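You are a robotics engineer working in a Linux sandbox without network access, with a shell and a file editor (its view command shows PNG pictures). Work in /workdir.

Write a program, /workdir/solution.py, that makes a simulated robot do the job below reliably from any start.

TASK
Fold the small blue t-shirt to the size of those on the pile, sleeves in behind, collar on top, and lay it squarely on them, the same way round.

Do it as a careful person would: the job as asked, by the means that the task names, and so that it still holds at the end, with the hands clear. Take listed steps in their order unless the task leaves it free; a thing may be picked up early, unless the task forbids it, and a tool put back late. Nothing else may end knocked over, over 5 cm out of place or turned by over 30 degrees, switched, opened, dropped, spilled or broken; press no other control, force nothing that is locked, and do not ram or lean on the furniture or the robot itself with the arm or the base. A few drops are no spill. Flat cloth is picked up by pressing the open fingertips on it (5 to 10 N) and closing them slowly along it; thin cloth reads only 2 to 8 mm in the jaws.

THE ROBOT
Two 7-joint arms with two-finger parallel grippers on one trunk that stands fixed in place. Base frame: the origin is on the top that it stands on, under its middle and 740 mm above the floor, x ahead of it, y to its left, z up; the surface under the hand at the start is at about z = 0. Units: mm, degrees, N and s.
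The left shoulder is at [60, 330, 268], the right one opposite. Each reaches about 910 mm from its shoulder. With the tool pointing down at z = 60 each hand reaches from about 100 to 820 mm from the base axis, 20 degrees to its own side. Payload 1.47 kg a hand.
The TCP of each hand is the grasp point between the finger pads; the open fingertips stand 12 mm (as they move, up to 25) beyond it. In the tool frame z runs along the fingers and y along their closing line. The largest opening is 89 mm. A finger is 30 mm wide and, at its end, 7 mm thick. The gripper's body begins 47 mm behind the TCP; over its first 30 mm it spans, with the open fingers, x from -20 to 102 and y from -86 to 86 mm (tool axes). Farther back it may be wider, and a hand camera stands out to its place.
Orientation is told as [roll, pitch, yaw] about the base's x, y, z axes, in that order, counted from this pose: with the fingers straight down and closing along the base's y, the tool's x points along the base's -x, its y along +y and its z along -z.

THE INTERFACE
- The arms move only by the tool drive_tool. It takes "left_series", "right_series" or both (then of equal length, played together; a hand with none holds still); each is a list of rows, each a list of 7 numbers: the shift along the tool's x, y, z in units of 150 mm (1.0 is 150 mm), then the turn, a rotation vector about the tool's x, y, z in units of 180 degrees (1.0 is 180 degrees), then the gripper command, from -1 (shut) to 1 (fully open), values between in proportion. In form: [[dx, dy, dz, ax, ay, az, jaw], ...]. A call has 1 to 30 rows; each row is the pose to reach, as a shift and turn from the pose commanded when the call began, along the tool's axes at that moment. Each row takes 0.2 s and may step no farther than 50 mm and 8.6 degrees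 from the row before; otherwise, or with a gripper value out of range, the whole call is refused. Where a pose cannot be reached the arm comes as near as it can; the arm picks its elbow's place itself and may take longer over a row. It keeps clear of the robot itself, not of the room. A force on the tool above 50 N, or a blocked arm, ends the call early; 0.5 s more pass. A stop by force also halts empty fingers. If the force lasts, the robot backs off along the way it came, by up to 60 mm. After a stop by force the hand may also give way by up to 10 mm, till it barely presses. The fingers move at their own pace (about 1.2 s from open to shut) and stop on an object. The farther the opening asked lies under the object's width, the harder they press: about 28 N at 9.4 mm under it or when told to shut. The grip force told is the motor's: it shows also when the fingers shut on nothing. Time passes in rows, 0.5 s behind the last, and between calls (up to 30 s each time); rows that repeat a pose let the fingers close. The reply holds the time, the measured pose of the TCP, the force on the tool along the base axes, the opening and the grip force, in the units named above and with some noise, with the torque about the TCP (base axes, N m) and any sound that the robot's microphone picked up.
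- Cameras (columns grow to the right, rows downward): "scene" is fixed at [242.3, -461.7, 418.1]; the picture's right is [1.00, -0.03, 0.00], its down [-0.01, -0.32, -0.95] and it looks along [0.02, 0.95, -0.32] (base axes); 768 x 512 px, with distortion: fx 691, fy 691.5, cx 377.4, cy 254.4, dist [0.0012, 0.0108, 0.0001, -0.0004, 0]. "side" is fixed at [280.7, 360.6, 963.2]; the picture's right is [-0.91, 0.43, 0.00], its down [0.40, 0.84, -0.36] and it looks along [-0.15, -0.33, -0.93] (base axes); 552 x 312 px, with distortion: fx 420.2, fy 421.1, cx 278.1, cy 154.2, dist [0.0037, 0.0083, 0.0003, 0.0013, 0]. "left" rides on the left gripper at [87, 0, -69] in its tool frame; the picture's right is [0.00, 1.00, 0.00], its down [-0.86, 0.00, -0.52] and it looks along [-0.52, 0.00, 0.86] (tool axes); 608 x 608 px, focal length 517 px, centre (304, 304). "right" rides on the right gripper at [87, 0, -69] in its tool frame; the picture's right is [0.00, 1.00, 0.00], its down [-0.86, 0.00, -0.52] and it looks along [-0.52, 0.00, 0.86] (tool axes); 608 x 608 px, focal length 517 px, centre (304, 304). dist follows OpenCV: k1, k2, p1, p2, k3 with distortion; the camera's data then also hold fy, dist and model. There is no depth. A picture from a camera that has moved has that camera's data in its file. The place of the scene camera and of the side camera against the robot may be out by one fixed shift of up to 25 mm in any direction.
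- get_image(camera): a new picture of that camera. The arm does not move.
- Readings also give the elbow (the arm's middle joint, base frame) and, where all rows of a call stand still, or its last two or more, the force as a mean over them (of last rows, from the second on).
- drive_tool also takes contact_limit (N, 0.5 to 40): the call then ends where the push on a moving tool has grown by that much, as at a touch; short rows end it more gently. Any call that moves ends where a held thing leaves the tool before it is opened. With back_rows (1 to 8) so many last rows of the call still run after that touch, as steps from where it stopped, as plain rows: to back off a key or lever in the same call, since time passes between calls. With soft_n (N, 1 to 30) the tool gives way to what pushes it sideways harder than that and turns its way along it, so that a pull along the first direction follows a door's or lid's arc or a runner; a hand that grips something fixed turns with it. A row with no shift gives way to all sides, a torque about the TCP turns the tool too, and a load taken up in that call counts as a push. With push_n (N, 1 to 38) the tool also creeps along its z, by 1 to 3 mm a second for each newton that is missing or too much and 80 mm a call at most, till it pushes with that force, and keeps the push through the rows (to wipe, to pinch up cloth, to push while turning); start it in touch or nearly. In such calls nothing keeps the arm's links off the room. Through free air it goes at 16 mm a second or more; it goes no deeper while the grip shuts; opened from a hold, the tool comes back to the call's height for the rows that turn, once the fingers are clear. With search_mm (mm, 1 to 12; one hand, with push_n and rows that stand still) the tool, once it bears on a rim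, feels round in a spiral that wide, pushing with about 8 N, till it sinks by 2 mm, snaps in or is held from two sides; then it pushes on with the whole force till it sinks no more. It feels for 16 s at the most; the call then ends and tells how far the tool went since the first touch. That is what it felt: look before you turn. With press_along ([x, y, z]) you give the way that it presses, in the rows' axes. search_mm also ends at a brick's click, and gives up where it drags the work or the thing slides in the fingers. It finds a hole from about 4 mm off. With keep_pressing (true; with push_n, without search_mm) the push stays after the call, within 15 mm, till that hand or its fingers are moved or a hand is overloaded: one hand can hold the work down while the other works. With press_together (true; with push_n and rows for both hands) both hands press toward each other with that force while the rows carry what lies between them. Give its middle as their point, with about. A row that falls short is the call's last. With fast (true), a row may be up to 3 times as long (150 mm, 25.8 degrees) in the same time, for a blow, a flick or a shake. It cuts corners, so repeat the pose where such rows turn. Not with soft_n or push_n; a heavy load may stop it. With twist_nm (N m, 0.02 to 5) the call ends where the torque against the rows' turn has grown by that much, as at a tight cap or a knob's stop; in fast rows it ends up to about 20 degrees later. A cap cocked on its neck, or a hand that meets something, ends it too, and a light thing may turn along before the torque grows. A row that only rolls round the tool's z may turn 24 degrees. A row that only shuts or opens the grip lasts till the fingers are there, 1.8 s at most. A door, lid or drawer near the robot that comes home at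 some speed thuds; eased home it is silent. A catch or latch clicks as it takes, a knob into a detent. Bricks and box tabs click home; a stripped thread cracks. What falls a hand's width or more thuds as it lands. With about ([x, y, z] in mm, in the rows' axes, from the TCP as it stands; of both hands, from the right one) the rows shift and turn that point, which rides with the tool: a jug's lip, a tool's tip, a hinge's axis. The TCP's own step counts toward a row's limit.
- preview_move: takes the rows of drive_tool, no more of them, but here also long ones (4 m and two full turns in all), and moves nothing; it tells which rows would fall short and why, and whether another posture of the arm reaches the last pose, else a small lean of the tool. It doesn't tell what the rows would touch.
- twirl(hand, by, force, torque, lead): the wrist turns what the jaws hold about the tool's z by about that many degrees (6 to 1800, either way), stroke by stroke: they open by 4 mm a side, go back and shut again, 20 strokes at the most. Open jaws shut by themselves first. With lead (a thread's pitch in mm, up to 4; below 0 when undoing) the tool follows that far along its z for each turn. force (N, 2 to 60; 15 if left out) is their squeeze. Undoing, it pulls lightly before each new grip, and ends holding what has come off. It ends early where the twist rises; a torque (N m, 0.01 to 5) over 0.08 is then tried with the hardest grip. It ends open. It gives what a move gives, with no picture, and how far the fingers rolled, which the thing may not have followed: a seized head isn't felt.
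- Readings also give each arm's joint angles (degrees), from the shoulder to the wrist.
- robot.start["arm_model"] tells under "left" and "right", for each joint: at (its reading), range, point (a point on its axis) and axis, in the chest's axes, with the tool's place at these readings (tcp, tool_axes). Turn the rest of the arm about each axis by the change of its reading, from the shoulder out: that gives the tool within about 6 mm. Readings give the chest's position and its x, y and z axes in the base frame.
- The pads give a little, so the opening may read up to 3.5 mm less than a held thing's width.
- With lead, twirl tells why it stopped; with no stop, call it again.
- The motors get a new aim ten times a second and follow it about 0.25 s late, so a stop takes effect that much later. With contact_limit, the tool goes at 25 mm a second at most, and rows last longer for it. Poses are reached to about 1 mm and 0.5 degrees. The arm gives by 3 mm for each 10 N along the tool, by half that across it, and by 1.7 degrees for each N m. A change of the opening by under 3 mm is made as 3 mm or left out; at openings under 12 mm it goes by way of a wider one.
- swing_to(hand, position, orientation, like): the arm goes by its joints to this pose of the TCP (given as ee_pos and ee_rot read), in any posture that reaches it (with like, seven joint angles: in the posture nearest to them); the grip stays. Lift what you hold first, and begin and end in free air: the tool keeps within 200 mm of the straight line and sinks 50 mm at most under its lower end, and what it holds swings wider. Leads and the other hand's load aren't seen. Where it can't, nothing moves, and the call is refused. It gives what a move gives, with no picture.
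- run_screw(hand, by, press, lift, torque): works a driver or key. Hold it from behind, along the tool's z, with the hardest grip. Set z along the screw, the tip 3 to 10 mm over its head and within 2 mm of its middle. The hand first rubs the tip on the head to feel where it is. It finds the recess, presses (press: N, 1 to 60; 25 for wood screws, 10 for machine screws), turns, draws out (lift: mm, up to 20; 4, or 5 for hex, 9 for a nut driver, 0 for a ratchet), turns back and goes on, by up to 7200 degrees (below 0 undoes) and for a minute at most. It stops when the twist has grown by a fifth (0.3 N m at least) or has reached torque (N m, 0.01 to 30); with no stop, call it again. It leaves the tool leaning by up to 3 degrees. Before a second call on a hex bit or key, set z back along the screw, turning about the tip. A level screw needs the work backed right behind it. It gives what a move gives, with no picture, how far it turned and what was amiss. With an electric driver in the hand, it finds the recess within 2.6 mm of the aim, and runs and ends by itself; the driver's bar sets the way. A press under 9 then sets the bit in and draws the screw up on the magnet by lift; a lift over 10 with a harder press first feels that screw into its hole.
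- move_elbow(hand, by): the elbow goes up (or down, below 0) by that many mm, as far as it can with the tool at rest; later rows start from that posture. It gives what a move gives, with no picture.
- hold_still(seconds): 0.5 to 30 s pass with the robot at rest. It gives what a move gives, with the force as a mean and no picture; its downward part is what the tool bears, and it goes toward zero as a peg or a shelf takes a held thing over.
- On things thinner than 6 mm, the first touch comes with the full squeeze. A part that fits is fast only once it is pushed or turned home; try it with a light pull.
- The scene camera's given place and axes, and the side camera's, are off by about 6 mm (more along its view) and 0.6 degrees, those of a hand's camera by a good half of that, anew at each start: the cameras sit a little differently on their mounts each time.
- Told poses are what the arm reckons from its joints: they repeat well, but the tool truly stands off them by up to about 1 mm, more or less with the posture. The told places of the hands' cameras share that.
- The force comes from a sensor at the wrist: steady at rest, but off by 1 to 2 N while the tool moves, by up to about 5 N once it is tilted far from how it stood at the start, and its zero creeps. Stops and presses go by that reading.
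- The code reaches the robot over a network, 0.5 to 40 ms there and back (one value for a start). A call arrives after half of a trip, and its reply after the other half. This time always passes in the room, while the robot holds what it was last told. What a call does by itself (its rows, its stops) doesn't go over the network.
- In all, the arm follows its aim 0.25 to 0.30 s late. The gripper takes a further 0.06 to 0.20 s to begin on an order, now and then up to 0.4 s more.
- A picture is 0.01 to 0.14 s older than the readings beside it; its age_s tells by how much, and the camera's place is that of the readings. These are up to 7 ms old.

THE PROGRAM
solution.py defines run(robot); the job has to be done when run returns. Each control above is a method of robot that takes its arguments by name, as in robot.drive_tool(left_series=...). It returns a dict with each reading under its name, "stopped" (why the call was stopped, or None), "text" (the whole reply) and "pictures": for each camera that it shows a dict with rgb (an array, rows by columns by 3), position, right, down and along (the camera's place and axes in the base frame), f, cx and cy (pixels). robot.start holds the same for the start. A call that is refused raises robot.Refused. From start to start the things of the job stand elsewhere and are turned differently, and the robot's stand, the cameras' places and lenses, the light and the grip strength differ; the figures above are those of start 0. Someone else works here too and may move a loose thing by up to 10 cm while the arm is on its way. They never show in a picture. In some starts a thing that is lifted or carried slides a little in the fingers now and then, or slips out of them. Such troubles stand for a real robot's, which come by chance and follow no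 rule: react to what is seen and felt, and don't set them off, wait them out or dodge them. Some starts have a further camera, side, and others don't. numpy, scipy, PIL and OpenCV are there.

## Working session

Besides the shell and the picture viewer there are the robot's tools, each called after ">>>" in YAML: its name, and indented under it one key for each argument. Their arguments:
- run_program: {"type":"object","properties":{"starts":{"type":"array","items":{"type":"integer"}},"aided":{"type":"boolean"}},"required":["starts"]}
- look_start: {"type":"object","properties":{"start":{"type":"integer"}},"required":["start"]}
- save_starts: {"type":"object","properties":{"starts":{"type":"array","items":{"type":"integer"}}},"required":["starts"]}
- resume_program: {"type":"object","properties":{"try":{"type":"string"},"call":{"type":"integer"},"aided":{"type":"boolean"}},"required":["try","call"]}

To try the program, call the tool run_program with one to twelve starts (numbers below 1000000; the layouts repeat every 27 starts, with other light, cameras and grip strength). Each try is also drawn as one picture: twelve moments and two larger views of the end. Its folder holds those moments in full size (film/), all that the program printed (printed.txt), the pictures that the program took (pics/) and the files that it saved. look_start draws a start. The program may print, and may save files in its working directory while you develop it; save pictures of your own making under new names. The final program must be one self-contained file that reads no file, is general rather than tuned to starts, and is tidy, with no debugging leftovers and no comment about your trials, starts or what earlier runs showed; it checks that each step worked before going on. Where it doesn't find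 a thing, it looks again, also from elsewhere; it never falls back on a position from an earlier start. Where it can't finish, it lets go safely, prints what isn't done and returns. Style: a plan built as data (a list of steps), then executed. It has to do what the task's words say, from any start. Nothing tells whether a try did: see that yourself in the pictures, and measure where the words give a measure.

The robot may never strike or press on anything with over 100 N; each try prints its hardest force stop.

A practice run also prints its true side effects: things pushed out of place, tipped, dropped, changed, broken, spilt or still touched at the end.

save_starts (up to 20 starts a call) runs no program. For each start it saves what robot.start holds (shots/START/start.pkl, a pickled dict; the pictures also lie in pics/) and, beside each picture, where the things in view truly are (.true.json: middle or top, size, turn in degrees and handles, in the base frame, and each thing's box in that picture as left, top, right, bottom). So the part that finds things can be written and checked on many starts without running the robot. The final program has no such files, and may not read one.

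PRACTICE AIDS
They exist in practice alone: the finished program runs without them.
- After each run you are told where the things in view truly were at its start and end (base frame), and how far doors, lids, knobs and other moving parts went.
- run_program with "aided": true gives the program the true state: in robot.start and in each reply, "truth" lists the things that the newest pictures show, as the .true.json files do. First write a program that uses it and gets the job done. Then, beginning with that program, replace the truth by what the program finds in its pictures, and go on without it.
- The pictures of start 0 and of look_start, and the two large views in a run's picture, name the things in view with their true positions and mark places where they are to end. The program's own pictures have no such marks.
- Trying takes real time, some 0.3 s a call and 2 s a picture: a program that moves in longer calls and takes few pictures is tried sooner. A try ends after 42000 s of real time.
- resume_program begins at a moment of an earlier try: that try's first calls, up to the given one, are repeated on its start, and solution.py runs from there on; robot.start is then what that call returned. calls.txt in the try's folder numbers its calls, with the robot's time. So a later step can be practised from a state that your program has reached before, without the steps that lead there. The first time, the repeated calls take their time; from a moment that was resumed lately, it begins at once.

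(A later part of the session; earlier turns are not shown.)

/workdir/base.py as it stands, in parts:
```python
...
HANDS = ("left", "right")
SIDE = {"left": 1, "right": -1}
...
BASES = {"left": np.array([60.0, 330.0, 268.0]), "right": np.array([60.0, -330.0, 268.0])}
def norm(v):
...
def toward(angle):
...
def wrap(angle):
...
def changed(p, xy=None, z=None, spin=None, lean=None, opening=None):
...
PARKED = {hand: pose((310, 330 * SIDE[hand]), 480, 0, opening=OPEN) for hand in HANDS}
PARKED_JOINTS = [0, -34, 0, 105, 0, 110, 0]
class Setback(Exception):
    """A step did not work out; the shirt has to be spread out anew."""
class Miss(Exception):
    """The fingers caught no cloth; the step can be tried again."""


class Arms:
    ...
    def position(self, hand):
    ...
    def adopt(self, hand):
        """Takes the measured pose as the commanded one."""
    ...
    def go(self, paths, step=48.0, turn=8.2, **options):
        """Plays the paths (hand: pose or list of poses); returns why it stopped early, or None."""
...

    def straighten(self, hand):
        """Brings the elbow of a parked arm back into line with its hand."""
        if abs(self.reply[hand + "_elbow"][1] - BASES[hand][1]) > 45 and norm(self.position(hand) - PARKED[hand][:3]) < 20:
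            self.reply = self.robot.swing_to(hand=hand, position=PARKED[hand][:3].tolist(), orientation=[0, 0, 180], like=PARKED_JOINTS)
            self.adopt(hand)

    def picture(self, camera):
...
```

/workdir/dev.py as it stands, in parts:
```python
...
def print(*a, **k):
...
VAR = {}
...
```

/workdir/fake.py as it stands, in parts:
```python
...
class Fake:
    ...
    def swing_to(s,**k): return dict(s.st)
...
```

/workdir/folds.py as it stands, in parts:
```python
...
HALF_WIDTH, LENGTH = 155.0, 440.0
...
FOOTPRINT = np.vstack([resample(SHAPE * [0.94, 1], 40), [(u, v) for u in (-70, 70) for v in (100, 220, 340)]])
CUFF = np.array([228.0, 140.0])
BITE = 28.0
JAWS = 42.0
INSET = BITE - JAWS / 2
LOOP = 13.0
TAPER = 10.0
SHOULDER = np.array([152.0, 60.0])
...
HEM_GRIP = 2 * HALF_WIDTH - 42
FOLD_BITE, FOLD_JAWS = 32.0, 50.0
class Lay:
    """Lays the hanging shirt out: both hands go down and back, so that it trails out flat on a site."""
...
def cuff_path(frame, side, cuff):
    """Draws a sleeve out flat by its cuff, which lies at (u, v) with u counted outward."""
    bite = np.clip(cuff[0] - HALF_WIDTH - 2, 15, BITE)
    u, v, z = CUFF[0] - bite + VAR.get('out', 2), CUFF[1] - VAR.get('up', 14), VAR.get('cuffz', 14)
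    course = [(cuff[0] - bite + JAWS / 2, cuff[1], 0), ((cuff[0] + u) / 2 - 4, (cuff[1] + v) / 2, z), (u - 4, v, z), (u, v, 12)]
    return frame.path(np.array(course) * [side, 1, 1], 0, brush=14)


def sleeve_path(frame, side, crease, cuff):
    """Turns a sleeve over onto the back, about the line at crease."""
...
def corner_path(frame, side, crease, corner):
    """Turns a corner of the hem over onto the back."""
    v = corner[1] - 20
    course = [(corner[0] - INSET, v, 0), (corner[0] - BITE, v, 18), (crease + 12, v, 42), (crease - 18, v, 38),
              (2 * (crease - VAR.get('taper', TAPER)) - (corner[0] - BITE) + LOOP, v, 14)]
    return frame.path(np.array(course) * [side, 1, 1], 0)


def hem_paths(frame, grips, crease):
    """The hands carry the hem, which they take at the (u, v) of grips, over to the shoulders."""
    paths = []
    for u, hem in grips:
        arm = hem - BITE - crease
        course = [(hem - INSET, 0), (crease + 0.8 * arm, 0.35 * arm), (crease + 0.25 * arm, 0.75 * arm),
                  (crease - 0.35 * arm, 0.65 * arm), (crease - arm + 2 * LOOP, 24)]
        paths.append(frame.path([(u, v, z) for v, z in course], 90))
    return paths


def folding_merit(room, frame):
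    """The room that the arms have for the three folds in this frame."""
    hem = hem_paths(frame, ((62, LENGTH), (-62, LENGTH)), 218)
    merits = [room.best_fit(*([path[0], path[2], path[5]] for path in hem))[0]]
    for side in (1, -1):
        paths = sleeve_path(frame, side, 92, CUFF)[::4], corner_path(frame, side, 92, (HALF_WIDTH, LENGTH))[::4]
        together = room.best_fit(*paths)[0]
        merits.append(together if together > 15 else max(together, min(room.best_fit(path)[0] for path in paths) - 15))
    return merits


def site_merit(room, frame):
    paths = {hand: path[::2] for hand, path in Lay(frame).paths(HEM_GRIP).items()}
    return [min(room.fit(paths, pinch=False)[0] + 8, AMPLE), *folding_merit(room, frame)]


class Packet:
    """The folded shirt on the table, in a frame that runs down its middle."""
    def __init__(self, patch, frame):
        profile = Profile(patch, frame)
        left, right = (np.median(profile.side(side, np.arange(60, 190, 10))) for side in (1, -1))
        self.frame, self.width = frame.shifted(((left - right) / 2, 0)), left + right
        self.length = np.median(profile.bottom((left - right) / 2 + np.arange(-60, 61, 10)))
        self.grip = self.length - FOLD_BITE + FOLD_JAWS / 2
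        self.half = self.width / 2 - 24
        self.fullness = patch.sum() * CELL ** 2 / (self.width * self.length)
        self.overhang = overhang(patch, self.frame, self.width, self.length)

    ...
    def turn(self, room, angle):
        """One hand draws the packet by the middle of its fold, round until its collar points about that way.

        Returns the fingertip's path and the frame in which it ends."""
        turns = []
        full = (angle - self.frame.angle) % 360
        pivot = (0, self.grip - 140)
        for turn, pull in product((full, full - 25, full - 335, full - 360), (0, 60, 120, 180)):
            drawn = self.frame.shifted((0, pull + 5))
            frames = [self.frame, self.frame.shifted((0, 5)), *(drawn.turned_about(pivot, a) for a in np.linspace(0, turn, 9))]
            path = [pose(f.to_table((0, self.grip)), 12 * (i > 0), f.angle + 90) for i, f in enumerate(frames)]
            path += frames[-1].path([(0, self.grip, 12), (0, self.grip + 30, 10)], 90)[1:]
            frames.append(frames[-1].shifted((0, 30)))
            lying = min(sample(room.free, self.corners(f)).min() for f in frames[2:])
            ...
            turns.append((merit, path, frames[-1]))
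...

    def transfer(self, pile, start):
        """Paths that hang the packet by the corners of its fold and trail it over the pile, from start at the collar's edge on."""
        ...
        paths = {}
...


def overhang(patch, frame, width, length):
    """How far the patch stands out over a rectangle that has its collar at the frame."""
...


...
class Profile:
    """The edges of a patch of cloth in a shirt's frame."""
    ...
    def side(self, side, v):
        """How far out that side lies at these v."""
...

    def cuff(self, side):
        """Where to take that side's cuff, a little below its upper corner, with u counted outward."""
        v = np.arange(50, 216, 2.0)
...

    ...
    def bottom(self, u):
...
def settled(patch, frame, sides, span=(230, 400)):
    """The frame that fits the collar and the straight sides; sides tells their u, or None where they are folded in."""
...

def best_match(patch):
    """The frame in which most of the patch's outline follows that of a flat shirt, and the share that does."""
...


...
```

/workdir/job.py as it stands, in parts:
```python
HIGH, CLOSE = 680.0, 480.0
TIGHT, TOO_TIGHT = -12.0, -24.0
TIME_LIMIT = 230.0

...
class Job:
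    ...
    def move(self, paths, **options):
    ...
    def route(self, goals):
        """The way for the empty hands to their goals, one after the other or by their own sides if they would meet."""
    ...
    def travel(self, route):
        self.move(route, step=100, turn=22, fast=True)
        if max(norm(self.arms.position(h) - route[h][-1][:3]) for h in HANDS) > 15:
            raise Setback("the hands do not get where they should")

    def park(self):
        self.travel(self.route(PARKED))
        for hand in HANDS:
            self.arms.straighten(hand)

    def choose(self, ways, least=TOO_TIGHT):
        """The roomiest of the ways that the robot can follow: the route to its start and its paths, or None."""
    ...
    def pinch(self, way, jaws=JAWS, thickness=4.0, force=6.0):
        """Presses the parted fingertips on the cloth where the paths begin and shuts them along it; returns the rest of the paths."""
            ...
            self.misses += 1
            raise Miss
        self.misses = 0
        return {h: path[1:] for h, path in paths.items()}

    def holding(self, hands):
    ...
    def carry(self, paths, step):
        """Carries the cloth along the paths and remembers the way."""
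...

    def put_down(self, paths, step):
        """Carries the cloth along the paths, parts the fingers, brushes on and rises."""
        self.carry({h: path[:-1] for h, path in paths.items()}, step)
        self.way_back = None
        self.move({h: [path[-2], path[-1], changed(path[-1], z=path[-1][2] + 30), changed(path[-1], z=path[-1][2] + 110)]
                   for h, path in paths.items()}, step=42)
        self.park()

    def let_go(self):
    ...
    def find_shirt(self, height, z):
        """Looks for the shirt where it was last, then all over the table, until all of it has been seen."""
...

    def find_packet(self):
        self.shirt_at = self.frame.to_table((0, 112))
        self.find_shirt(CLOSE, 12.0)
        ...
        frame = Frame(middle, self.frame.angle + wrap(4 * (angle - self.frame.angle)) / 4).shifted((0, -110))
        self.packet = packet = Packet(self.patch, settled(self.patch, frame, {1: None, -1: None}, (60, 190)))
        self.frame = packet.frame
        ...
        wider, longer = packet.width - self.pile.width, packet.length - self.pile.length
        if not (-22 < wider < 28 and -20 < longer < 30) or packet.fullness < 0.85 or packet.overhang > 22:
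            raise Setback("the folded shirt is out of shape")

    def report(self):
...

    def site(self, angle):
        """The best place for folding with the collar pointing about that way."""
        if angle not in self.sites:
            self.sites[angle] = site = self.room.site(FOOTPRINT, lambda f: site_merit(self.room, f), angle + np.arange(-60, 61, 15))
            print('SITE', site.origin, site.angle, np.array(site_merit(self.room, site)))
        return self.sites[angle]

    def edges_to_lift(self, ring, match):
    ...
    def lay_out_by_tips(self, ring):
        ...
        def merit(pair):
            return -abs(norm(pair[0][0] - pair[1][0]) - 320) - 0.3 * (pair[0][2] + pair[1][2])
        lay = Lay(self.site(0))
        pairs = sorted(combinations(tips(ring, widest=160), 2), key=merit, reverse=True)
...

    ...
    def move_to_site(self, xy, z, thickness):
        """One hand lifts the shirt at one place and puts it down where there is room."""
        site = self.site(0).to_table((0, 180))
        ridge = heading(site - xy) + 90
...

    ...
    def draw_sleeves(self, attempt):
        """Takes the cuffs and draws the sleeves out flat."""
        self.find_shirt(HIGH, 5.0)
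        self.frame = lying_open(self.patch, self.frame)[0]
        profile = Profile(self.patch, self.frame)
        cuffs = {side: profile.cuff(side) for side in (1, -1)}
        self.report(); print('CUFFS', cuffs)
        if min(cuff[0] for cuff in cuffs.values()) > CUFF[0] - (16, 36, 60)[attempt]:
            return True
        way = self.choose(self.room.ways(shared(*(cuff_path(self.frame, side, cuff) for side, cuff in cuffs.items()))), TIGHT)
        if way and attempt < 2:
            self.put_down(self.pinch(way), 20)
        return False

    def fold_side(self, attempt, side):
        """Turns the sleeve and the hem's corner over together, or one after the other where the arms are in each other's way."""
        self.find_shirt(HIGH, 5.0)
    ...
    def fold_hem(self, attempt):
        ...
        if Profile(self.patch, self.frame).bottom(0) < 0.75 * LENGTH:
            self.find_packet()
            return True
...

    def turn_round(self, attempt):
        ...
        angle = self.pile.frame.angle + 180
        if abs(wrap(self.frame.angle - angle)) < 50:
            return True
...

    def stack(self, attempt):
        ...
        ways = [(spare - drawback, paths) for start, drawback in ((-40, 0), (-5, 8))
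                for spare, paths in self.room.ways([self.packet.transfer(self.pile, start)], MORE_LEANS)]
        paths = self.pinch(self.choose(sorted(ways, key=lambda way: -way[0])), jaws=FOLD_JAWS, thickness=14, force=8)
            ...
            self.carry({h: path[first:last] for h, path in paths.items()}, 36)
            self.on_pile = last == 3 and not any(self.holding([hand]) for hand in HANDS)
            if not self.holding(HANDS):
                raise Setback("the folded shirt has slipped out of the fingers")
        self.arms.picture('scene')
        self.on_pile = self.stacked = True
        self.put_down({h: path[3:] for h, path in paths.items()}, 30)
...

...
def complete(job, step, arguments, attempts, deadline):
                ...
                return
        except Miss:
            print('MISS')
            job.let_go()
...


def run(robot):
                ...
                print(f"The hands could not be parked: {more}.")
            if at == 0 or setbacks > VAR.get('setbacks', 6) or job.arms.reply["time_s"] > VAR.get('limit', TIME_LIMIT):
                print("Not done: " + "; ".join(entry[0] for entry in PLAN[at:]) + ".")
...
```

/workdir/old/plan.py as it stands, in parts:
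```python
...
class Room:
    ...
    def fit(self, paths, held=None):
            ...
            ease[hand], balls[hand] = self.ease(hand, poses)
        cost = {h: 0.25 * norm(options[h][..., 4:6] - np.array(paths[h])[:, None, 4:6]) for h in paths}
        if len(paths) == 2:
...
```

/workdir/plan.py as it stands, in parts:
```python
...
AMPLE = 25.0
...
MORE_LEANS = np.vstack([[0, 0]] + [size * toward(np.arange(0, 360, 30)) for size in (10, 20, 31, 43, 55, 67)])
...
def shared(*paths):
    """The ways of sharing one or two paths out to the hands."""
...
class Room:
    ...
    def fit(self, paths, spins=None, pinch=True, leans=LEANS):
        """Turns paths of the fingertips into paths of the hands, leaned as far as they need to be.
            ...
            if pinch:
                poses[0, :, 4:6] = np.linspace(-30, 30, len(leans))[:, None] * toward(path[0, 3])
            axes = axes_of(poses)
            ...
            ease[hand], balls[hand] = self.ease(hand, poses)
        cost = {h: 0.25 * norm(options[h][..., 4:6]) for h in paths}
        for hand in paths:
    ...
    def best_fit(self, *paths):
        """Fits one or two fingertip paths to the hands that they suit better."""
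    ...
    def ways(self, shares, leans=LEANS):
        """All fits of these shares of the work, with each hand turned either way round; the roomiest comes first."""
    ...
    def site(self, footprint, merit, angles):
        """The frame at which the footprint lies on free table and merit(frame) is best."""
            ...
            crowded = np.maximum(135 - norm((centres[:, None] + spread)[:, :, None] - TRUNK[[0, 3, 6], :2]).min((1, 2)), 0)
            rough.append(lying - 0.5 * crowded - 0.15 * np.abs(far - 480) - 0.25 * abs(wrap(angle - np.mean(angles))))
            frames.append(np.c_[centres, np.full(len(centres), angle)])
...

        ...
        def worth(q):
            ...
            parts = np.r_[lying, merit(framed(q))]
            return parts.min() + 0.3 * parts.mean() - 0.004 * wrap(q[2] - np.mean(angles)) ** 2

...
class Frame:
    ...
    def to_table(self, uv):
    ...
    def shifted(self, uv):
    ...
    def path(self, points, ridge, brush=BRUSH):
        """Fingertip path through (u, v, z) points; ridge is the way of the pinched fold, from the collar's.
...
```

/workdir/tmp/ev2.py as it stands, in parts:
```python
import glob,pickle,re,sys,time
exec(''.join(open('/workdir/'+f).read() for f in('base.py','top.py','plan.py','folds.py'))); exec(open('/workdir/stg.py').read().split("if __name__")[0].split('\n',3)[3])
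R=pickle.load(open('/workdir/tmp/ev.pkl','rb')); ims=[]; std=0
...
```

```bash
cd /workdir && cat fake.py tmp/t5.py; awk '/STEP fold one/{p=1} /SETBACK/{exit} p' runs/015_start0/log.txt | cut -c1-250
```

```text
"""Kinematic stand-in for the robot: checks rows and reach offline; pictures come from a callback."""
import pickle, json, glob, numpy as np, cv2
from scipy.spatial.transform import Rotation as Rot
R0=np.diag([-1.,1,-1])
class Fake:
    class Refused(Exception): pass
    def __init__(s, start, pics=None):
        s.start=pickle.load(open(f'/workdir/shots/{start}/start.pkl','rb'))
        s.start['truth']=json.load(open(f'/workdir/shots/{start}/pics/000_scene.true.json'))['things']
        s.st={k:v for k,v in s.start.items() if k not in('pictures','arm_model')}; s.st['text']=''; s.pics=pics
        s.p={h:np.array(s.st[h+'_ee_pos']) for h in('left','right')}; s.R={h:Rot.from_euler('xyz',s.st[h+'_ee_rot'],degrees=True).as_matrix()@R0 for h in s.p}
        s.trace=[]
    def drive_tool(s,left_series=None,right_series=None,**k):
        f=3 if k.get('fast') else 1
        if left_series and right_series: assert len(left_series)==len(right_series)
        n=len(left_series or right_series); assert 1<=n<=30
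        if k.get('contact_limit'): left_series=left_series[:3]; right_series=right_series[:3]; n=len(left_series)
        s.st['stopped']='touch' if k.get('contact_limit') else None
        tr=[{h:(s.p[h],s.R[h]) for h in s.p} for _ in range(n)]
        for h,rows in(('left',left_series),('right',right_series)):
            if not rows: continue
            a=np.array(rows); prev=np.zeros(7)
            for i,r in enumerate(a):
                assert np.linalg.norm(r[:3]-prev[:3])*150<=50*f, 'step'
                assert np.degrees((Rot.from_rotvec(prev[3:6]*np.pi).inv()*Rot.from_rotvec(r[3:6]*np.pi)).magnitude())<=8.6*f,'turn'
                assert -1<=r[6]<=1; prev=r
                tr[i][h]=(s.p[h]+s.R[h]@r[:3]*150,s.R[h]@Rot.from_rotvec(r[3:6]*np.pi).as_matrix())
            s.p[h],s.R[h]=tr[-1][h]
            if k.get('push_n') and s.p[h][2]<60: s.p[h]=np.r_[s.p[h][:2],26.]
            s.st[h+'_ee_pos']=s.p[h].round(1).tolist(); s.st[h+'_ee_rot']=Rot.from_matrix(s.R[h]@R0).as_euler('xyz',degrees=True).tolist()
            s.st[h+'_opening']=max(3.,(a[-1,6]+1)*44.5); m=1 if h=='left' else -1; s.sp=getattr(s,'sp',{}); b=np.degrees(np.arctan2(s.p[h][1]-330*m,s.p[h][0]-60)); q=s.sp.get(h,None)
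            if q is None: q=np.degrees(np.arctan2(s.start[h+'_ee_pos'][1]-330*m,s.start[h+'_ee_pos'][0]-60))+m*s.start[h+'_joint angles'][6]
            for t in tr: y=np.degrees(np.arctan2(t[h][1][1,1],t[h][1][0,1]))+90; q+=(y-q+180)%360-180
            s.sp[h]=q; s.st[h+'_joint angles']=[0]*6+[m*(q-b)]
        s.trace+=tr; s.st['time_s']+=0.5+0.2*n
        return dict(s.st)
    def preview_move(s,**k): return {'text':'ok'}
    def swing_to(s,**k): return dict(s.st)
    def hold_still(s,seconds): return dict(s.st)
    def camera(s,h):
        R=s.R[h]; return dict(position=s.p[h]+R@[87,0,-69],right=R[:,1],down=R@[-.8564,0,-.5164],along=R@[-.5164,0,.8564],f=516.9,cx=304.,cy=304.)
    def get_image(s,camera):
        if camera in s.p: P=s.camera(camera); P['rgb']=s.pics(s,P,camera)
        else: P=s.start['pictures'][camera]
        return dict(s.st,pictures={camera:P})
"""Offline dry run with a drawn shirt that follows the steps."""
import os,sys,time; sys.path.insert(0,'/workdir')
exec(open('/workdir/tmp/p1.py').read().split("if __name__")[0])
os.chdir('/workdir/tmp')
from fake import Fake
exec(open('/workdir/solution.py').read())
J={}
_init=Job.__init__
def init(self,r): _init(self,r); J['j']=self; J['stage']=0
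Job.__init__=init
_pd=Job.put_down
def pd(self,*a):
    f=sys._getframe(1); n=f.f_code.co_name; _pd(self,*a); k=J['stage']
    if n=='lay_out': J['lay']=f.f_locals['lay']; J['stage']=min(k+1,2)
    if n=='fold_side': J['stage']=3 if f.f_locals['side']>0 else 4
    if n in('fold_hem','turn_round'): J['stage']=5; J['packet']=self.frame
    if n=='stack': J['stage']=7
Job.put_down=pd
src=pickle.load(open('/workdir/runs/007_start24/v_003_run_left.pkl','rb')); sv=View(src,8); heap=outline(min(patches(sv.cloth,9000),key=lambda p:norm(GRID[p].mean(0)-[325,50])))-[325,50]
s1=pickle.load(open('/workdir/runs/007_start24/v_015_look_left.pkl','rb')); laid=Frame((260+417,113),0).from_table(outline(patches(View(s1,5).cloth,9000)[0]))
def draw(st):
    room,pf,T=truth_room(st); w=WALL.get(st,782); yb=YB[st]; c=np.array(T['own_corners'])[:,:2]; ang=heading(np.array(T['neck'][:2])-T['centre'][:2])-80.5
    def pics(s,P,h):
        im=np.full((608,608,3),(190,165,115),np.uint8)
        def poly(pts,z,col): cv2.fillPoly(im,[np.clip(project(P,np.c_[pts,np.full(len(pts),z)]),-3000,3000).astype(np.int32)],col)
        poly(rect((w-306,yb),250,200,0),30,(120,90,40)); poly(rect((w,0),20,3000,0),0,(20,20,20)); poly(rect((w-61,yb+10),100,160,0),0,(250,250,250))
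        B=(55,70,110); k=J["stage"]; f=J["lay"].frame if k else None; f=J['packet'] if k==5 else f
        circ=np.array([0,143])+32*toward(np.arange(0,360,20))
        for z in(0,30,62): poly(pf.to_table([(94,0),(94,229),(-94,229),(-94,0)]),z,B)
        poly(pf.to_table(circ),62,(220,220,215))
        if k==0: poly(turned(heap,ang)+T['centre'][:2],8,B)
        elif k==1: poly(f.to_table(laid),4,B)
        elif k<6:
            S=resample(SHAPE,4)
            if k>=3: S[:,0]=np.minimum(S[:,0],90-12*S[:,1]/445)
            if k>=4: S[:,0]=np.maximum(S[:,0],-90+12*S[:,1]/445)
            if k>=5: S[:,1]=np.minimum(S[:,1],215)
            poly(f.to_table(S),4,B)
        return im
    return pics
for st in map(int,sys.argv[1:]):
    F=Fake(st,draw(st)); t=time.time(); _LOG=open(f'log{st}.txt','w'); VAR.clear(); VARIANTS.clear(); VAR['setbacks']=0; run(F); _LOG.flush()
    L=open(f'log{st}.txt').read().split('\n'); builtins.print(st,f"cpu {time.time()-t:.0f} sim {F.st['time_s']:.0f}",' '.join(l.split()[0][:1]+':'+(l.split()[-1][:5] if l[:3]=='LAY' else l[8:] if l[:4]=='SETB' else l.split()[1]) for l in L if l[:4] in('LAY ','FIT ','SETB','NOWA','CRAS','FINA')),[l for l in L if l[:4]=='SITE'])
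STEP fold one side and its sleeve in
FRAME [623.  194.6] 3.0 L [143. 213. 213. 157. 157. 155. 159.  11.] R [131. 223. 221. 167. 153. 161. 151. 151.] top [31. 21.  9. 11. 11.  7. -1. 13. 23.] bottom [425. 421. 423. 421. 421. 419. 419. 415. 415.]
SIDE 1 crease 92.93525901718785 cuff [217. 108.] corner (np.float64(159.0), np.float64(413.0))
FIT 25 0.0 {'right': [[223, 326, 24, 3, 0, 0, 0], [230, 186, 38, 3, 0, 0, 30]], 'left': [[504, 399, 24, 3, 0, 0, 0], [517, 163, 40, 3, 0, 0, 30]]}
#42 [2043s t=94.6] travel n=8 l:[503 398 133.1] [-0 0 -177] F[-0.1, 0.3, 0.2] o42.4 g0.2 r:[225 325 134.3] [0 -0 -177] F[0.0, 0.0, -0.4] o42.4 g0.1
      T [213 23 15] [219 327 18] [499 409 7] [542 -15 6] [615 198 2] 0.91 25.0 q [5 3 -14 130 1 47 -6] [53 56 44 60 -36 77 88]
#43 [2079s t=96.6] pinch n=3 l:[503 398 33.7] [-0 0 -177] F[0.0, 0.3, 0.2] o42.4 g0.0 r:[223 324 34.7] [0 -0 -177] F[0.0, -0.1, -0.4] o42.4 g0.1
      T [213 23 15] [215 316 17] [499 410 7] [542 -15 6] [615 198 2] 0.91 25.0 q [4 16 -12 133 6 31 -10] [52 63 42 66 -40 66 91]
#44 [2179s t=99.0] pinch n=5 l:[504 398 27.0] [0 0 -177] F[0.3, -0.9, 5.3] o4.1 g28.1 r:[224 325 28.1] [0 -0 -177] F[0.5, -1.3, 5.6] o3.5 g28.1
      T [205 41 16] [217 324 17] [500 399 8] [534 -17 8] [611 213 2] 0.9 26.0 q [3 17 -11 133 7 30 -11] [52 63 42 66 -41 66 91]
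#45 [2337s t=102.6] put_down n=11 l:[514 200 37.1] [-0 -0 -177] F[-0.2, 0.5, 0.7] o4.1 g27.6 r:[227 220 34.9] [0 -0 -177] F[-0.2, 0.4, 1.2] o3.5 g27.5
      T [198 40 13] [221 220 24] [510 200 18] [534 -17 8] [614 210 2] 0.7 35.0 q [20 19 -4 128 2 34 18] [34 46 46 100 -41 52 95]
#46 [2420s t=105.0] put_down n=5 l:[516 162 146.9] [-0 -0 -177] F[0.0, -0.1, -0.1] o30.0 g0.1 r:[228 185 144.4] [0 -0 -177] F[0.3, 0.2, -0.5] o29.7 g0.0
      T [201 30 12] [228 176 27] [515 161 17] [534 -17 8] [614 210 2] 0.68 35.0 q [23 9 -3 120 0 51 23] [22 31 57 106 -30 60 89]
#47 [2429s t=108.2] travel n=7 l:[311 327 478.1] [-0 0 -180] F[0.0, 0.2, 0.1] o88.8 g0.0 r:[310 -330 476.7] [0 0 -180] F[0.0, 0.0, -0.4] o88.8 g0.0
      T [201 30 12] [228 176 27] [515 161 17] [534 -17 8] [614 210 2] 0.68 35.0 q [19 -35 -9 105 -6 110 10] [-3 -35 1 106 1 109 -2]
#48 [2436s t=110.1] straighten n=0 l:[310 330 480.6] [0 0 -180] F[-0.1, 0.3, 0.3] o88.8 g0.1 r:[310 -330 476.6] [0 0 -180] F[0.0, 0.0, -0.4] o88.8 g0.1
      T [201 30 12] [228 176 27] [515 161 17] [534 -17 8] [614 210 2] 0.68 35.0 q [0 -34 -0 105 0 110 0] [-3 -35 1 106 1 109 -2]
#49 [2439s t=111.2] travel n=2 l:[354 183 574.7] [-0 31 180] F[-0.1, 0.5, 0.4] o88.8 g0.1 r:[310 -330 476.7] [0 0 -180] F[0.2, 0.0, -0.3] o88.8 g0.0
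      T [201 30 12] [228 176 27] [515 161 17] [534 -17 8] [614 210 2] 0.68 35.0 q [0 -39 18 100 2 88 18] [-3 -35 1 106 1 109 -2]
#50 pic find_shirt left
FRAME [620.2 202.9] 2.6 L [81. 83. 83. 81. 75. 71. 53. 43.] R [127. 215. 219. 161. 159. 155. 153. 155.] top [33. 23.  9. 11.  9.  7. -1.  9. 41.] bottom [441. 441. 437. 433. 433. 435. 423. 347. 225.]
SIDE 1 crease 92.93525901718785 cuff [ 83. 130.] corner (np.float64(50.0), np.float64(429.0))
```

```bash
cd /workdir && mkdir -p old4 && cp base.py top.py plan.py folds.py job.py old4/ && python - <<'E'
import re
def sub(f,a,b,n=1):
    s=open(f).read(); assert s.count(a)>=1,(f,a); assert n==0 or s.count(a)==n,(f,a,s.count(a)); open(f,'w').write(s.replace(a,b))

# parking
sub('base.py','''    def straighten(self, hand):
        """Brings the elbow of a parked arm back into line with its hand."""
        if abs(self.reply[hand + "_elbow"][1] - BASES[hand][1]) > 45 and norm(self.position(hand) - PARKED[hand][:3]) < 20:
            self.reply = self.robot.swing_to(hand=hand, position=PARKED[hand][:3].tolist(), orientation=[0, 0, 180], like=PARKED_JOINTS)
            self.adopt(hand)
''','''    def parked(self, hand):
        return norm(self.position(hand) - PARKED[hand][:3]) < 15

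    def straighten(self, hand):
        """Swings an arm into its parked posture if it has got stuck on the way or holds its elbow out of line."""
        joints = self.reply[hand + "_joint angles"]
        if self.parked(hand) and abs(self.reply[hand + "_elbow"][1] - BASES[hand][1]) < 45 and joints[5] > 0:
            return
        try:
            self.reply = self.robot.swing_to(hand=hand, position=PARKED[hand][:3].tolist(), orientation=[0, 0, 180], like=PARKED_JOINTS)
        except self.robot.Refused as e:
            print('SWING refused', e)
            return
        self.adopt(hand)
''')
sub('base.py','"""The fingers caught no cloth; the step can be tried again."""','"""The hands did not get to the cloth or caught none; the step can be tried again."""')
sub('job.py','''        self.move(route, step=100, turn=22, fast=True)
        if max(norm(self.arms.position(h) - route[h][-1][:3]) for h in HANDS) > 15:
            raise Setback("the hands do not get where they should")

    def park(self):
        self.travel(self.route(PARKED))
        for hand in HANDS:
            self.arms.straighten(hand)
''','''        self.arms.go(route, **BRISKLY)
        if max(norm(self.arms.position(h) - route[h][-1][:3]) for h in HANDS) > 15:
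            raise Miss("the hands do not get where they should")

    def park(self):
        for _ in range(3):
            self.arms.go(self.route(PARKED), **BRISKLY)
            for hand in HANDS:
                self.arms.straighten(hand)
            if all(map(self.arms.parked, HANDS)):
                return
        raise Setback("the hands cannot be drawn back")
''')
sub('job.py','TIME_LIMIT = 230.0','BRISKLY = {"step": 100, "turn": 22, "fast": True}\nTIME_LIMIT = 170.0')
sub('job.py','            raise Miss\n','            raise Miss("the fingers catch no cloth")\n')

# tilt at a pinch
sub('plan.py','poses[0, :, 4:6] = np.linspace(-30, 30, len(leans))[:, None] * toward(path[0, 3])','poses[0, :, 4:6] = path[0, 4:6] + np.linspace(-30, 30, len(leans))[:, None] * toward(path[0, 3])')
sub('plan.py','cost = {h: 0.25 * norm(options[h][..., 4:6]) for h in paths}','cost = {h: 0.25 * norm(options[h][..., 4:6] - np.array(paths[h])[:, None, 4:6]) for h in paths}')

# sites
sub('plan.py','- 0.25 * abs(wrap(angle - np.mean(angles))))','- 0.12 * abs(angle - np.mean(angles)))')
sub('plan.py','return parts.min() + 0.3 * parts.mean() - 0.004 * wrap(q[2] - np.mean(angles)) ** 2','return parts.min() + 0.3 * parts.mean() - 0.15 * abs(q[2] - np.mean(angles)) if angles[0] <= q[2] <= angles[-1] else -np.inf')
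sub('folds.py','''def site_merit(room, frame):
    paths = {hand: path[::2] for hand, path in Lay(frame).paths(HEM_GRIP).items()}
    return [min(room.fit(paths, pinch=False)[0] + 8, AMPLE), *folding_merit(room, frame)]
''','''def laying_merit(room, frame):
    paths = {hand: path[::2] for hand, path in Lay(frame).paths(HEM_GRIP).items()}
    return min(room.fit(paths, pinch=False)[0] + 8, AMPLE)


def opening_merit(room, frame):
    """The room for laying a crumpled shirt out in this frame and taking it up again by its far end."""
    taking = (frame.path([(u, 10, 0), (u, 40, 120)], 90, brush=0) for u in (HEM_GRIP / 2, -HEM_GRIP / 2))
    return [laying_merit(room, frame), room.best_fit(*taking)[0]]


def site_merit(room, frame):
    return [laying_merit(room, frame), *folding_merit(room, frame)]
''')
sub('job.py','''    def site(self, angle):
        """The best place for folding with the collar pointing about that way."""
        if angle not in self.sites:
            self.sites[angle] = site = self.room.site(FOOTPRINT, lambda f: site_merit(self.room, f), angle + np.arange(-60, 61, 15))
            print('SITE', site.origin, site.angle, np.array(site_merit(self.room, site)))
        return self.sites[angle]
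''','''    def site(self, angle, merit=site_merit):
        """The best place for the shirt with its collar pointing about that way."""
        if (angle, merit) not in self.sites:
            self.sites[angle, merit] = site = self.room.site(FOOTPRINT, lambda f: merit(self.room, f), angle + np.arange(-84, 85, 14))
            print('SITE', site.origin, round(site.angle), np.array(merit(self.room, site)))
        return self.sites[angle, merit]
''')
sub('job.py','lay = Lay(self.site(0))','lay = Lay(self.site(0, opening_merit))')
sub('job.py','site = self.site(0).to_table((0, 180))','site = self.site(0, opening_merit).to_table((0, 180))')

# cuffs
sub('folds.py','''    u, v, z = CUFF[0] - bite + VAR.get('out', 2), CUFF[1] - VAR.get('up', 14), VAR.get('cuffz', 14)
    course = [(cuff[0] - bite + JAWS / 2, cuff[1], 0), ((cuff[0] + u) / 2 - 4, (cuff[1] + v) / 2, z), (u - 4, v, z), (u, v, 12)]
    return frame.path(np.array(course) * [side, 1, 1], 0, brush=14)
''','''    v = np.clip(CUFF[1] - 14, cuff[1] - 22, cuff[1] + 3)
    start = cuff[0] - bite + JAWS / 2
    end = max(CUFF[0] + 2 - bite - 0.6 * max(v - 135, 0), start - 2)
    course = [(start, cuff[1], 0), (start - 8, cuff[1], 13), (end, v, 13)]
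    return frame.path(np.array(course) * [side, 1, 1], 0, brush=14)
''')
sub('job.py','''            self.put_down(self.pinch(way), 20)
        return False
''','''            paths = self.pinch(way)
            self.carry({hand: path[:1] for hand, path in paths.items()}, 20)
            self.arms.go({hand: changed(path[1], opening=0) for hand, path in paths.items()}, step=5, contact_limit=1.0)
            self.release({hand: np.array(path[1:]) + np.r_[self.arms.at[hand][:2] - path[1][:2], np.zeros(5)] for hand, path in paths.items()})
        return False
''')
sub('job.py','''    def put_down(self, paths, step):
        """Carries the cloth along the paths, parts the fingers, brushes on and rises."""
        self.carry({h: path[:-1] for h, path in paths.items()}, step)
        self.way_back = None
''','''    def put_down(self, paths, step):
        self.carry({h: path[:-1] for h, path in paths.items()}, step)
        self.release(paths)

    def release(self, paths):
        """Parts the fingers, brushes on to the paths' ends and rises."""
        self.way_back = None
''')

# side folds
sub('folds.py','TAPER = 10.0','TAPER = 14.0')
sub('folds.py','''    v = corner[1] - 20
    course = [(corner[0] - INSET, v, 0), (corner[0] - BITE, v, 18), (crease + 12, v, 42), (crease - 18, v, 38),
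              (2 * (crease - VAR.get('taper', TAPER)) - (corner[0] - BITE) + LOOP, v, 14)]
''','''    v, end = corner[1] - 20, 2 * (crease - TAPER) - (corner[0] - BITE) + LOOP
    taut = v + np.clip(LENGTH - corner[1] + VAR.get('taut', 0), 0, 20)
    course = [(corner[0] - INSET, v, 0), (corner[0] - BITE, v, 18), (0.6 * corner[0] + 0.4 * end - 5, taut, 42),
              (0.3 * corner[0] + 0.7 * end - 5, taut, 38), (end, taut, 14)]
''')
sub('job.py','''        self.find_shirt(HIGH, 5.0)
        self.frame = settled(self.patch, self.frame, {-side: HALF_WIDTH if side > 0 else None})
        profile, crease = Profile(self.patch, self.frame), self.pile.width / 2 + 2
        hem = profile.bottom(side * (profile.side(side, 370) - 25))
        cuff, corner = profile.cuff(side), (profile.side(side, hem - 30), hem)
        self.report(); print('SIDE', side, 'crease', crease, 'cuff', cuff, 'corner', corner)
        paths = [corner_path(self.frame, side, crease, corner)] * bool(corner[0] > crease + 25)
        paths += [sleeve_path(self.frame, side, crease, cuff)] * bool(cuff[0] > crease + 40)
        if not paths:
            off = profile.side(side, np.arange(70, hem - 30, 10)) - crease
            if off.max() > 20 or off.min() < -32 or hem < LENGTH - 60:
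                raise Setback("the side is not folded straight")
            return True
''','''        profile, crease = self.find_edges(), self.pile.width / 2 + 1
        hem = profile.bottom(side * (profile.side(side, 370) - 25))
        cuff, corner = profile.cuff(side), np.array([profile.side(side, hem - 30), hem])
        self.report(); print('SIDE', side, 'crease', round(crease), 'cuff', cuff, 'corner', corner)
        paths = [sleeve_path(self.frame, side, crease, cuff)] * bool(cuff[0] > crease + 40)
        paths += [corner_path(self.frame, side, crease, corner)] * bool(corner[0] > crease + 15)
        if not paths:
            off = profile.side(side, np.arange(70, 231, 10)) - crease
            if np.abs(off).max() > 25 or profile.bottom(0) < LENGTH - 60:
                raise Setback("the side is not folded straight")
            return True
''')
sub('job.py','''    def find_packet(self):
''','''    def find_edges(self):
        """Fits the frame to the sides that still lie open, or else to the chest."""
        self.find_shirt(HIGH, 5.0)
        profile, v = Profile(self.patch, self.frame), np.arange(230, 400, 10)
        sides = {side: HALF_WIDTH for side in (1, -1) if np.median(profile.side(side, v)) > HALF_WIDTH - 16}
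        self.frame = settled(self.patch, self.frame, sides) if sides else settled_by_chest(self.patch, self.frame)
        return Profile(self.patch, self.frame)

    def find_packet(self):
''')
sub('job.py','Packet(self.patch, settled(self.patch, frame, {1: None, -1: None}, (60, 190)))','Packet(self.patch, settled_by_chest(self.patch, frame))')
sub('folds.py','''def best_match(patch):''','''def settled_by_chest(patch, frame):
    return settled(patch, frame, {1: None, -1: None}, (60, 190))


def best_match(patch):''')

# hem fold
sub('folds.py','''def hem_paths(frame, grips, crease):
    """The hands carry the hem, which they take at the (u, v) of grips, over to the shoulders."""
    paths = []
    for u, hem in grips:
        arm = hem - BITE - crease
        course = [(hem - INSET, 0), (crease + 0.8 * arm, 0.35 * arm), (crease + 0.25 * arm, 0.75 * arm),
                  (crease - 0.35 * arm, 0.65 * arm), (crease - arm + 2 * LOOP, 24)]
        paths.append(frame.path([(u, v, z) for v, z in course], 90))
    return paths
''','''def hem_path(frame, grip, length, shift=0.0):
    """Carries the hem, taken at the (u, v) of grip, over to the shoulders and by shift to the left, folding the shirt to that length."""
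    (u, hem), end = grip, 2 * length - LENGTH + BITE + LOOP
    arm = (hem - BITE - end) / 2
    crease = end + arm
    course = [(u, hem - INSET, 0), (u, crease + 0.8 * arm, 0.35 * arm), (u + shift / 2, crease + 0.2 * arm, 0.75 * arm),
              (u + shift, crease - 0.4 * arm, 0.65 * arm), (u + shift, end, 24)]
    return frame.path(course, 90)
''')
sub('folds.py','hem = hem_paths(frame, ((62, LENGTH), (-62, LENGTH)), 218)','hem = (hem_path(frame, (u, LENGTH), 212) for u in (55, -55))')
sub('job.py','''        self.find_shirt(HIGH, 5.0)
        if Profile(self.patch, self.frame).bottom(0) < 0.75 * LENGTH:
            self.find_packet()
            return True
        self.frame = settled(self.patch, self.frame, {1: None, -1: None})
        profile = Profile(self.patch, self.frame)
        across = [side * (profile.side(side, profile.bottom(0) - 30) - 24) for side in (1, -1)]
        *corners, middle = hem_paths(self.frame, [(u, profile.bottom(u)) for u in across + [np.mean(across)]], self.pile.length + VAR.get('long', 2))
        way = (None if VAR.get('one') else self.choose(self.room.ways(shared(*corners)))) or self.choose(self.room.ways(shared(middle)))
        self.put_down(self.pinch(way, thickness=10, force=8), 36)
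        return False
''','''        profile = self.find_edges()
        if profile.bottom(0) < 0.75 * LENGTH:
            self.check_packet()
            return True
        across = [side * (profile.side(side, profile.bottom(0) - 30) - 22) for side in (1, -1)]
        shift = profile.middle() - np.mean(across)
        length = self.pile.length + VAR.get('long', -6)
        *corners, middle = (hem_path(self.frame, (u, profile.bottom(u)), length, shift) for u in across + [np.mean(across)])
        way = self.choose(self.room.ways(shared(*corners))) or self.choose(self.room.ways(shared(middle)))
        self.shirt_at = self.frame.to_table((0, 112))
        self.put_down(self.pinch(way, thickness=10, force=8), 36)
        return False
''')
sub('job.py','self.check_packet()','self.find_packet()')
sub('folds.py','''        left, right = (np.median(profile.side(side, np.arange(60, 190, 10))) for side in (1, -1))
        self.frame, self.width = frame.shifted(((left - right) / 2, 0)), left + right
        self.length = np.median(profile.bottom((left - right) / 2 + np.arange(-60, 61, 10)))
''','''        self.frame, self.width = frame.shifted((profile.middle(), 0)), sum(profile.chest())
        self.length = np.median(profile.bottom(profile.middle() + np.arange(-60, 61, 10)))
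''')
sub('folds.py','''    def cuff(self, side):
''','''    def chest(self):
        """How far out the folded sides lie on the left and on the right."""
        return [np.median(self.side(side, np.arange(60, 190, 10))) for side in (1, -1)]

    def middle(self):
        left, right = self.chest()
        return (left - right) / 2

    def cuff(self, side):
''')
sub('job.py','if not (-22 < wider < 28 and -20 < longer < 30)','if not (-22 < wider < 28 and -25 < longer < 36)')

# turn and transfer
sub('folds.py','''            path += frames[-1].path([(0, self.grip, 12)''','''            path[0][4:6] = VAR.get('tilt', 0) * toward(self.frame.angle)
            path += frames[-1].path([(0, self.grip, 12)''')
s=open('folds.py').read(); a=s.index('    def transfer(self'); b=s.index('def overhang(')
s=s[:a]+'''    def transfer(self, pile, start, u, swing):
        """The path that hangs the packet by its fold, at u, and trails it over the pile, from start at the collar's edge on."""
        z, hang = pile.height + 8, self.length - FOLD_BITE
        end = (pile.length + self.length) / 2 - FOLD_BITE
        course = [(self.grip, 0), (0.8 * hang, 0.7 * hang), (0.7 * hang, z + hang + 65)]
        take = self.frame.path([(-u, v, height) for v, height in course], 90, brush=0)
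        take[0][4:6] = VAR.get('tilt', 0) * toward(self.frame.angle)
        course = [(start, z + hang + 62), (start + 12, z + hang - 10), (0.5 * hang, z + 0.62 * hang), (end, z + 20)]
        give = pile.frame.path([(u, v, height) for v, height in course], 90)
        return take + [changed(p, spin=take[0][3] + swing) for p in give]

    def transfers(self, pile, start):
        swing = wrap(pile.frame.angle - self.frame.angle - 180)
        if VAR.get('onehand'):
            return [{hand: self.transfer(pile, start, 0, s)} for hand in HANDS for s in (swing, swing - 360 * np.sign(swing))]
        return [{hand: self.transfer(pile, start, SIDE[hand] * self.half, swing) for hand in HANDS}]


'''+s[b:]; open('folds.py','w').write(s)
sub('job.py','self.room.ways([self.packet.transfer(self.pile, start)], MORE_LEANS)','self.room.ways(self.packet.transfers(self.pile, start), MORE_LEANS)')
sub('job.py','if abs(wrap(self.frame.angle - angle)) < 50:',"if abs(wrap(self.frame.angle - angle)) < 50 or VAR.get('onehand'):")
sub('job.py','''            self.on_pile = last == 3 and not any(self.holding([hand]) for hand in HANDS)
            if not self.holding(HANDS):
                raise Setback("the folded shirt has slipped out of the fingers")
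        self.arms.picture('scene')
''','''            self.on_pile = last == 3 and not any(self.holding([hand]) for hand in paths)
            if not self.holding(paths):
                raise Setback("the folded shirt has slipped out of the fingers")
        self.move({hand: [self.arms.at[hand]] * 3 for hand in paths})
        self.arms.picture('scene')
''')
sub('job.py',"        except Miss:\n            print('MISS')","        except Miss as miss:\n            print('MISS', miss)")
sub('job.py',"VAR.get('setbacks', 6)","VAR.get('setbacks', 0)")
E
cat > var.py <<'E'
VARIANTS = {22: {}, 24: {'onehand': 1, 'long': 6}, 12: {'tilt': 9, 'long': 6}, 3: {'onehand': 1, 'long': 6, 'single': 1}, 21: {'single': 1, 'taut': 8, 'tilt': 9, 'long': 6},
            10: {'onehand': 1, 'long': 6, 'tilt': 9}, 18: {'onehand': 1, 'long': 6}, 9: {'taut': 8}, 11: {'onehand': 1, 'long': 6}, 5: {'tilt': 9, 'long': 6}, 0: {}, 15: {}}
E
./mk.sh base.py top.py plan.py folds.py job.py var.py && sed -i 's/VAR.clear(); VARIANTS.clear(); VAR\[.setbacks.\]=0/VAR.clear(); VARIANTS.clear(); VAR.update(eval(os.environ.get("V","{}")))/' tmp/t5.py && (timeout 550 python tmp/t5.py 15 9 11 5 0 > tmp/o1.txt 2>&1 & V="{'onehand':1}" timeout 550 python tmp/t5.py 22 10 16 13 23 18 > tmp/o2.txt 2>&1; wait; cat tmp/o1.txt tmp/o2.txt)
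```

```text
15 cpu 35 sim 121 F:12 L:14.5 F:-8 L:-6.43 N:-16 F:-15 F:6 F:-7 F:25 F:14 F:[ ['SITE [476.4 154. ] 13 [20.  20.7]', 'SITE [472.5 258.4] 26 [-0.2 -7.3 -6.6  2.8]']
9 cpu 30 sim 116 F:14 L:13.37 F:14 L:14.5 F:12 F:19 F:10 F:25 F:19 F:[-0. ['SITE [509.5 255.3] 24 [22.5 25. ]', 'SITE [478.5 283.1] 33 [21.9 10.  12.1 18.8]']
11 cpu 32 sim 119 F:10 L:9.813 F:-5 L:-2.34 N:-268 F:22 F:-1 F:3 F:25 F:17 F:[ ['SITE [529.6 327.6] 2 [17.8 21.8]', 'SITE [635.3 162. ] -46 [2.5 1.7 7.5 2.1]']
5 cpu 31 sim 120 F:9 L:11.5 F:4 L:1.933 F:15 N:-163 F:25 F:9 F:22 F:-15 F:[ ['SITE [ 581.8 -194. ] 20 [19.5 25. ]', 'SITE [ 671.2 -212.8] 20 [12.   7.9 15.   9.5]']
0 cpu 28 sim 114 F:8 L:11.25 F:4 L:4.0 F:22 F:0 F:0 F:22 F:12 F:[ ['SITE [561.1 263.5] -3 [19.2 25. ]', 'SITE [615.4 172.4] -1 [12.  -0.6 23.8  1. ]']
22 cpu 13 sim 99 F:12 L:11.5 F:12 L:11.5 F:25 F:25 F:19 F:25 F:[ ['SITE [613. -30.] 0 [19.5 25. ]', 'SITE [600.2  54.7] -2 [19.5 20.4 25.  25. ]']
10 cpu 27 sim 99 F:18 L:18.25 F:11 L:11.25 F:22 F:24 F:22 F:22 F:[ ['SITE [ 516.4 -143.9] -14 [25. 25.]', 'SITE [ 588.3 -110.5] -9 [19.2 21.8 25.  23.8]']
16 cpu 25 sim 103 F:14 L:14.5 F:2 L:4.682 F:12 F:15 F:16 F:20 F:[ ['SITE [490.  242.3] 24 [22.5 25. ]', 'SITE [603.7 205.2] 15 [10.  16.3 11.4 11.3]']
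13 cpu 25 sim 101 F:14 L:14.5 F:8 L:6.705 N:-76 F:21 F:5 F:9 F:20 F:[ ['SITE [490.  242.3] 24 [22.5 25. ]', 'SITE [640.7 200.3] -12 [15.8  7.9  6.8 11.2]']
23 cpu 24 sim 102 F:14 L:14.5 F:4 L:0.460 N:-170 F:25 F:14 F:10 F:17 F:[ ['SITE [503.7 248. ] 24 [22.5 25. ]', 'SITE [671.7 219.1] -20 [12.   7.9 10.  15. ]']
18 cpu 9 sim 98 F:15 L:15.0 F:12 L:11.5 F:25 F:25 F:22 F:22 F:[ ['SITE [576.4  23.9] 14 [23. 25.]', 'SITE [613.  30.] 0 [19.5 21.8 25.  25. ]']
```

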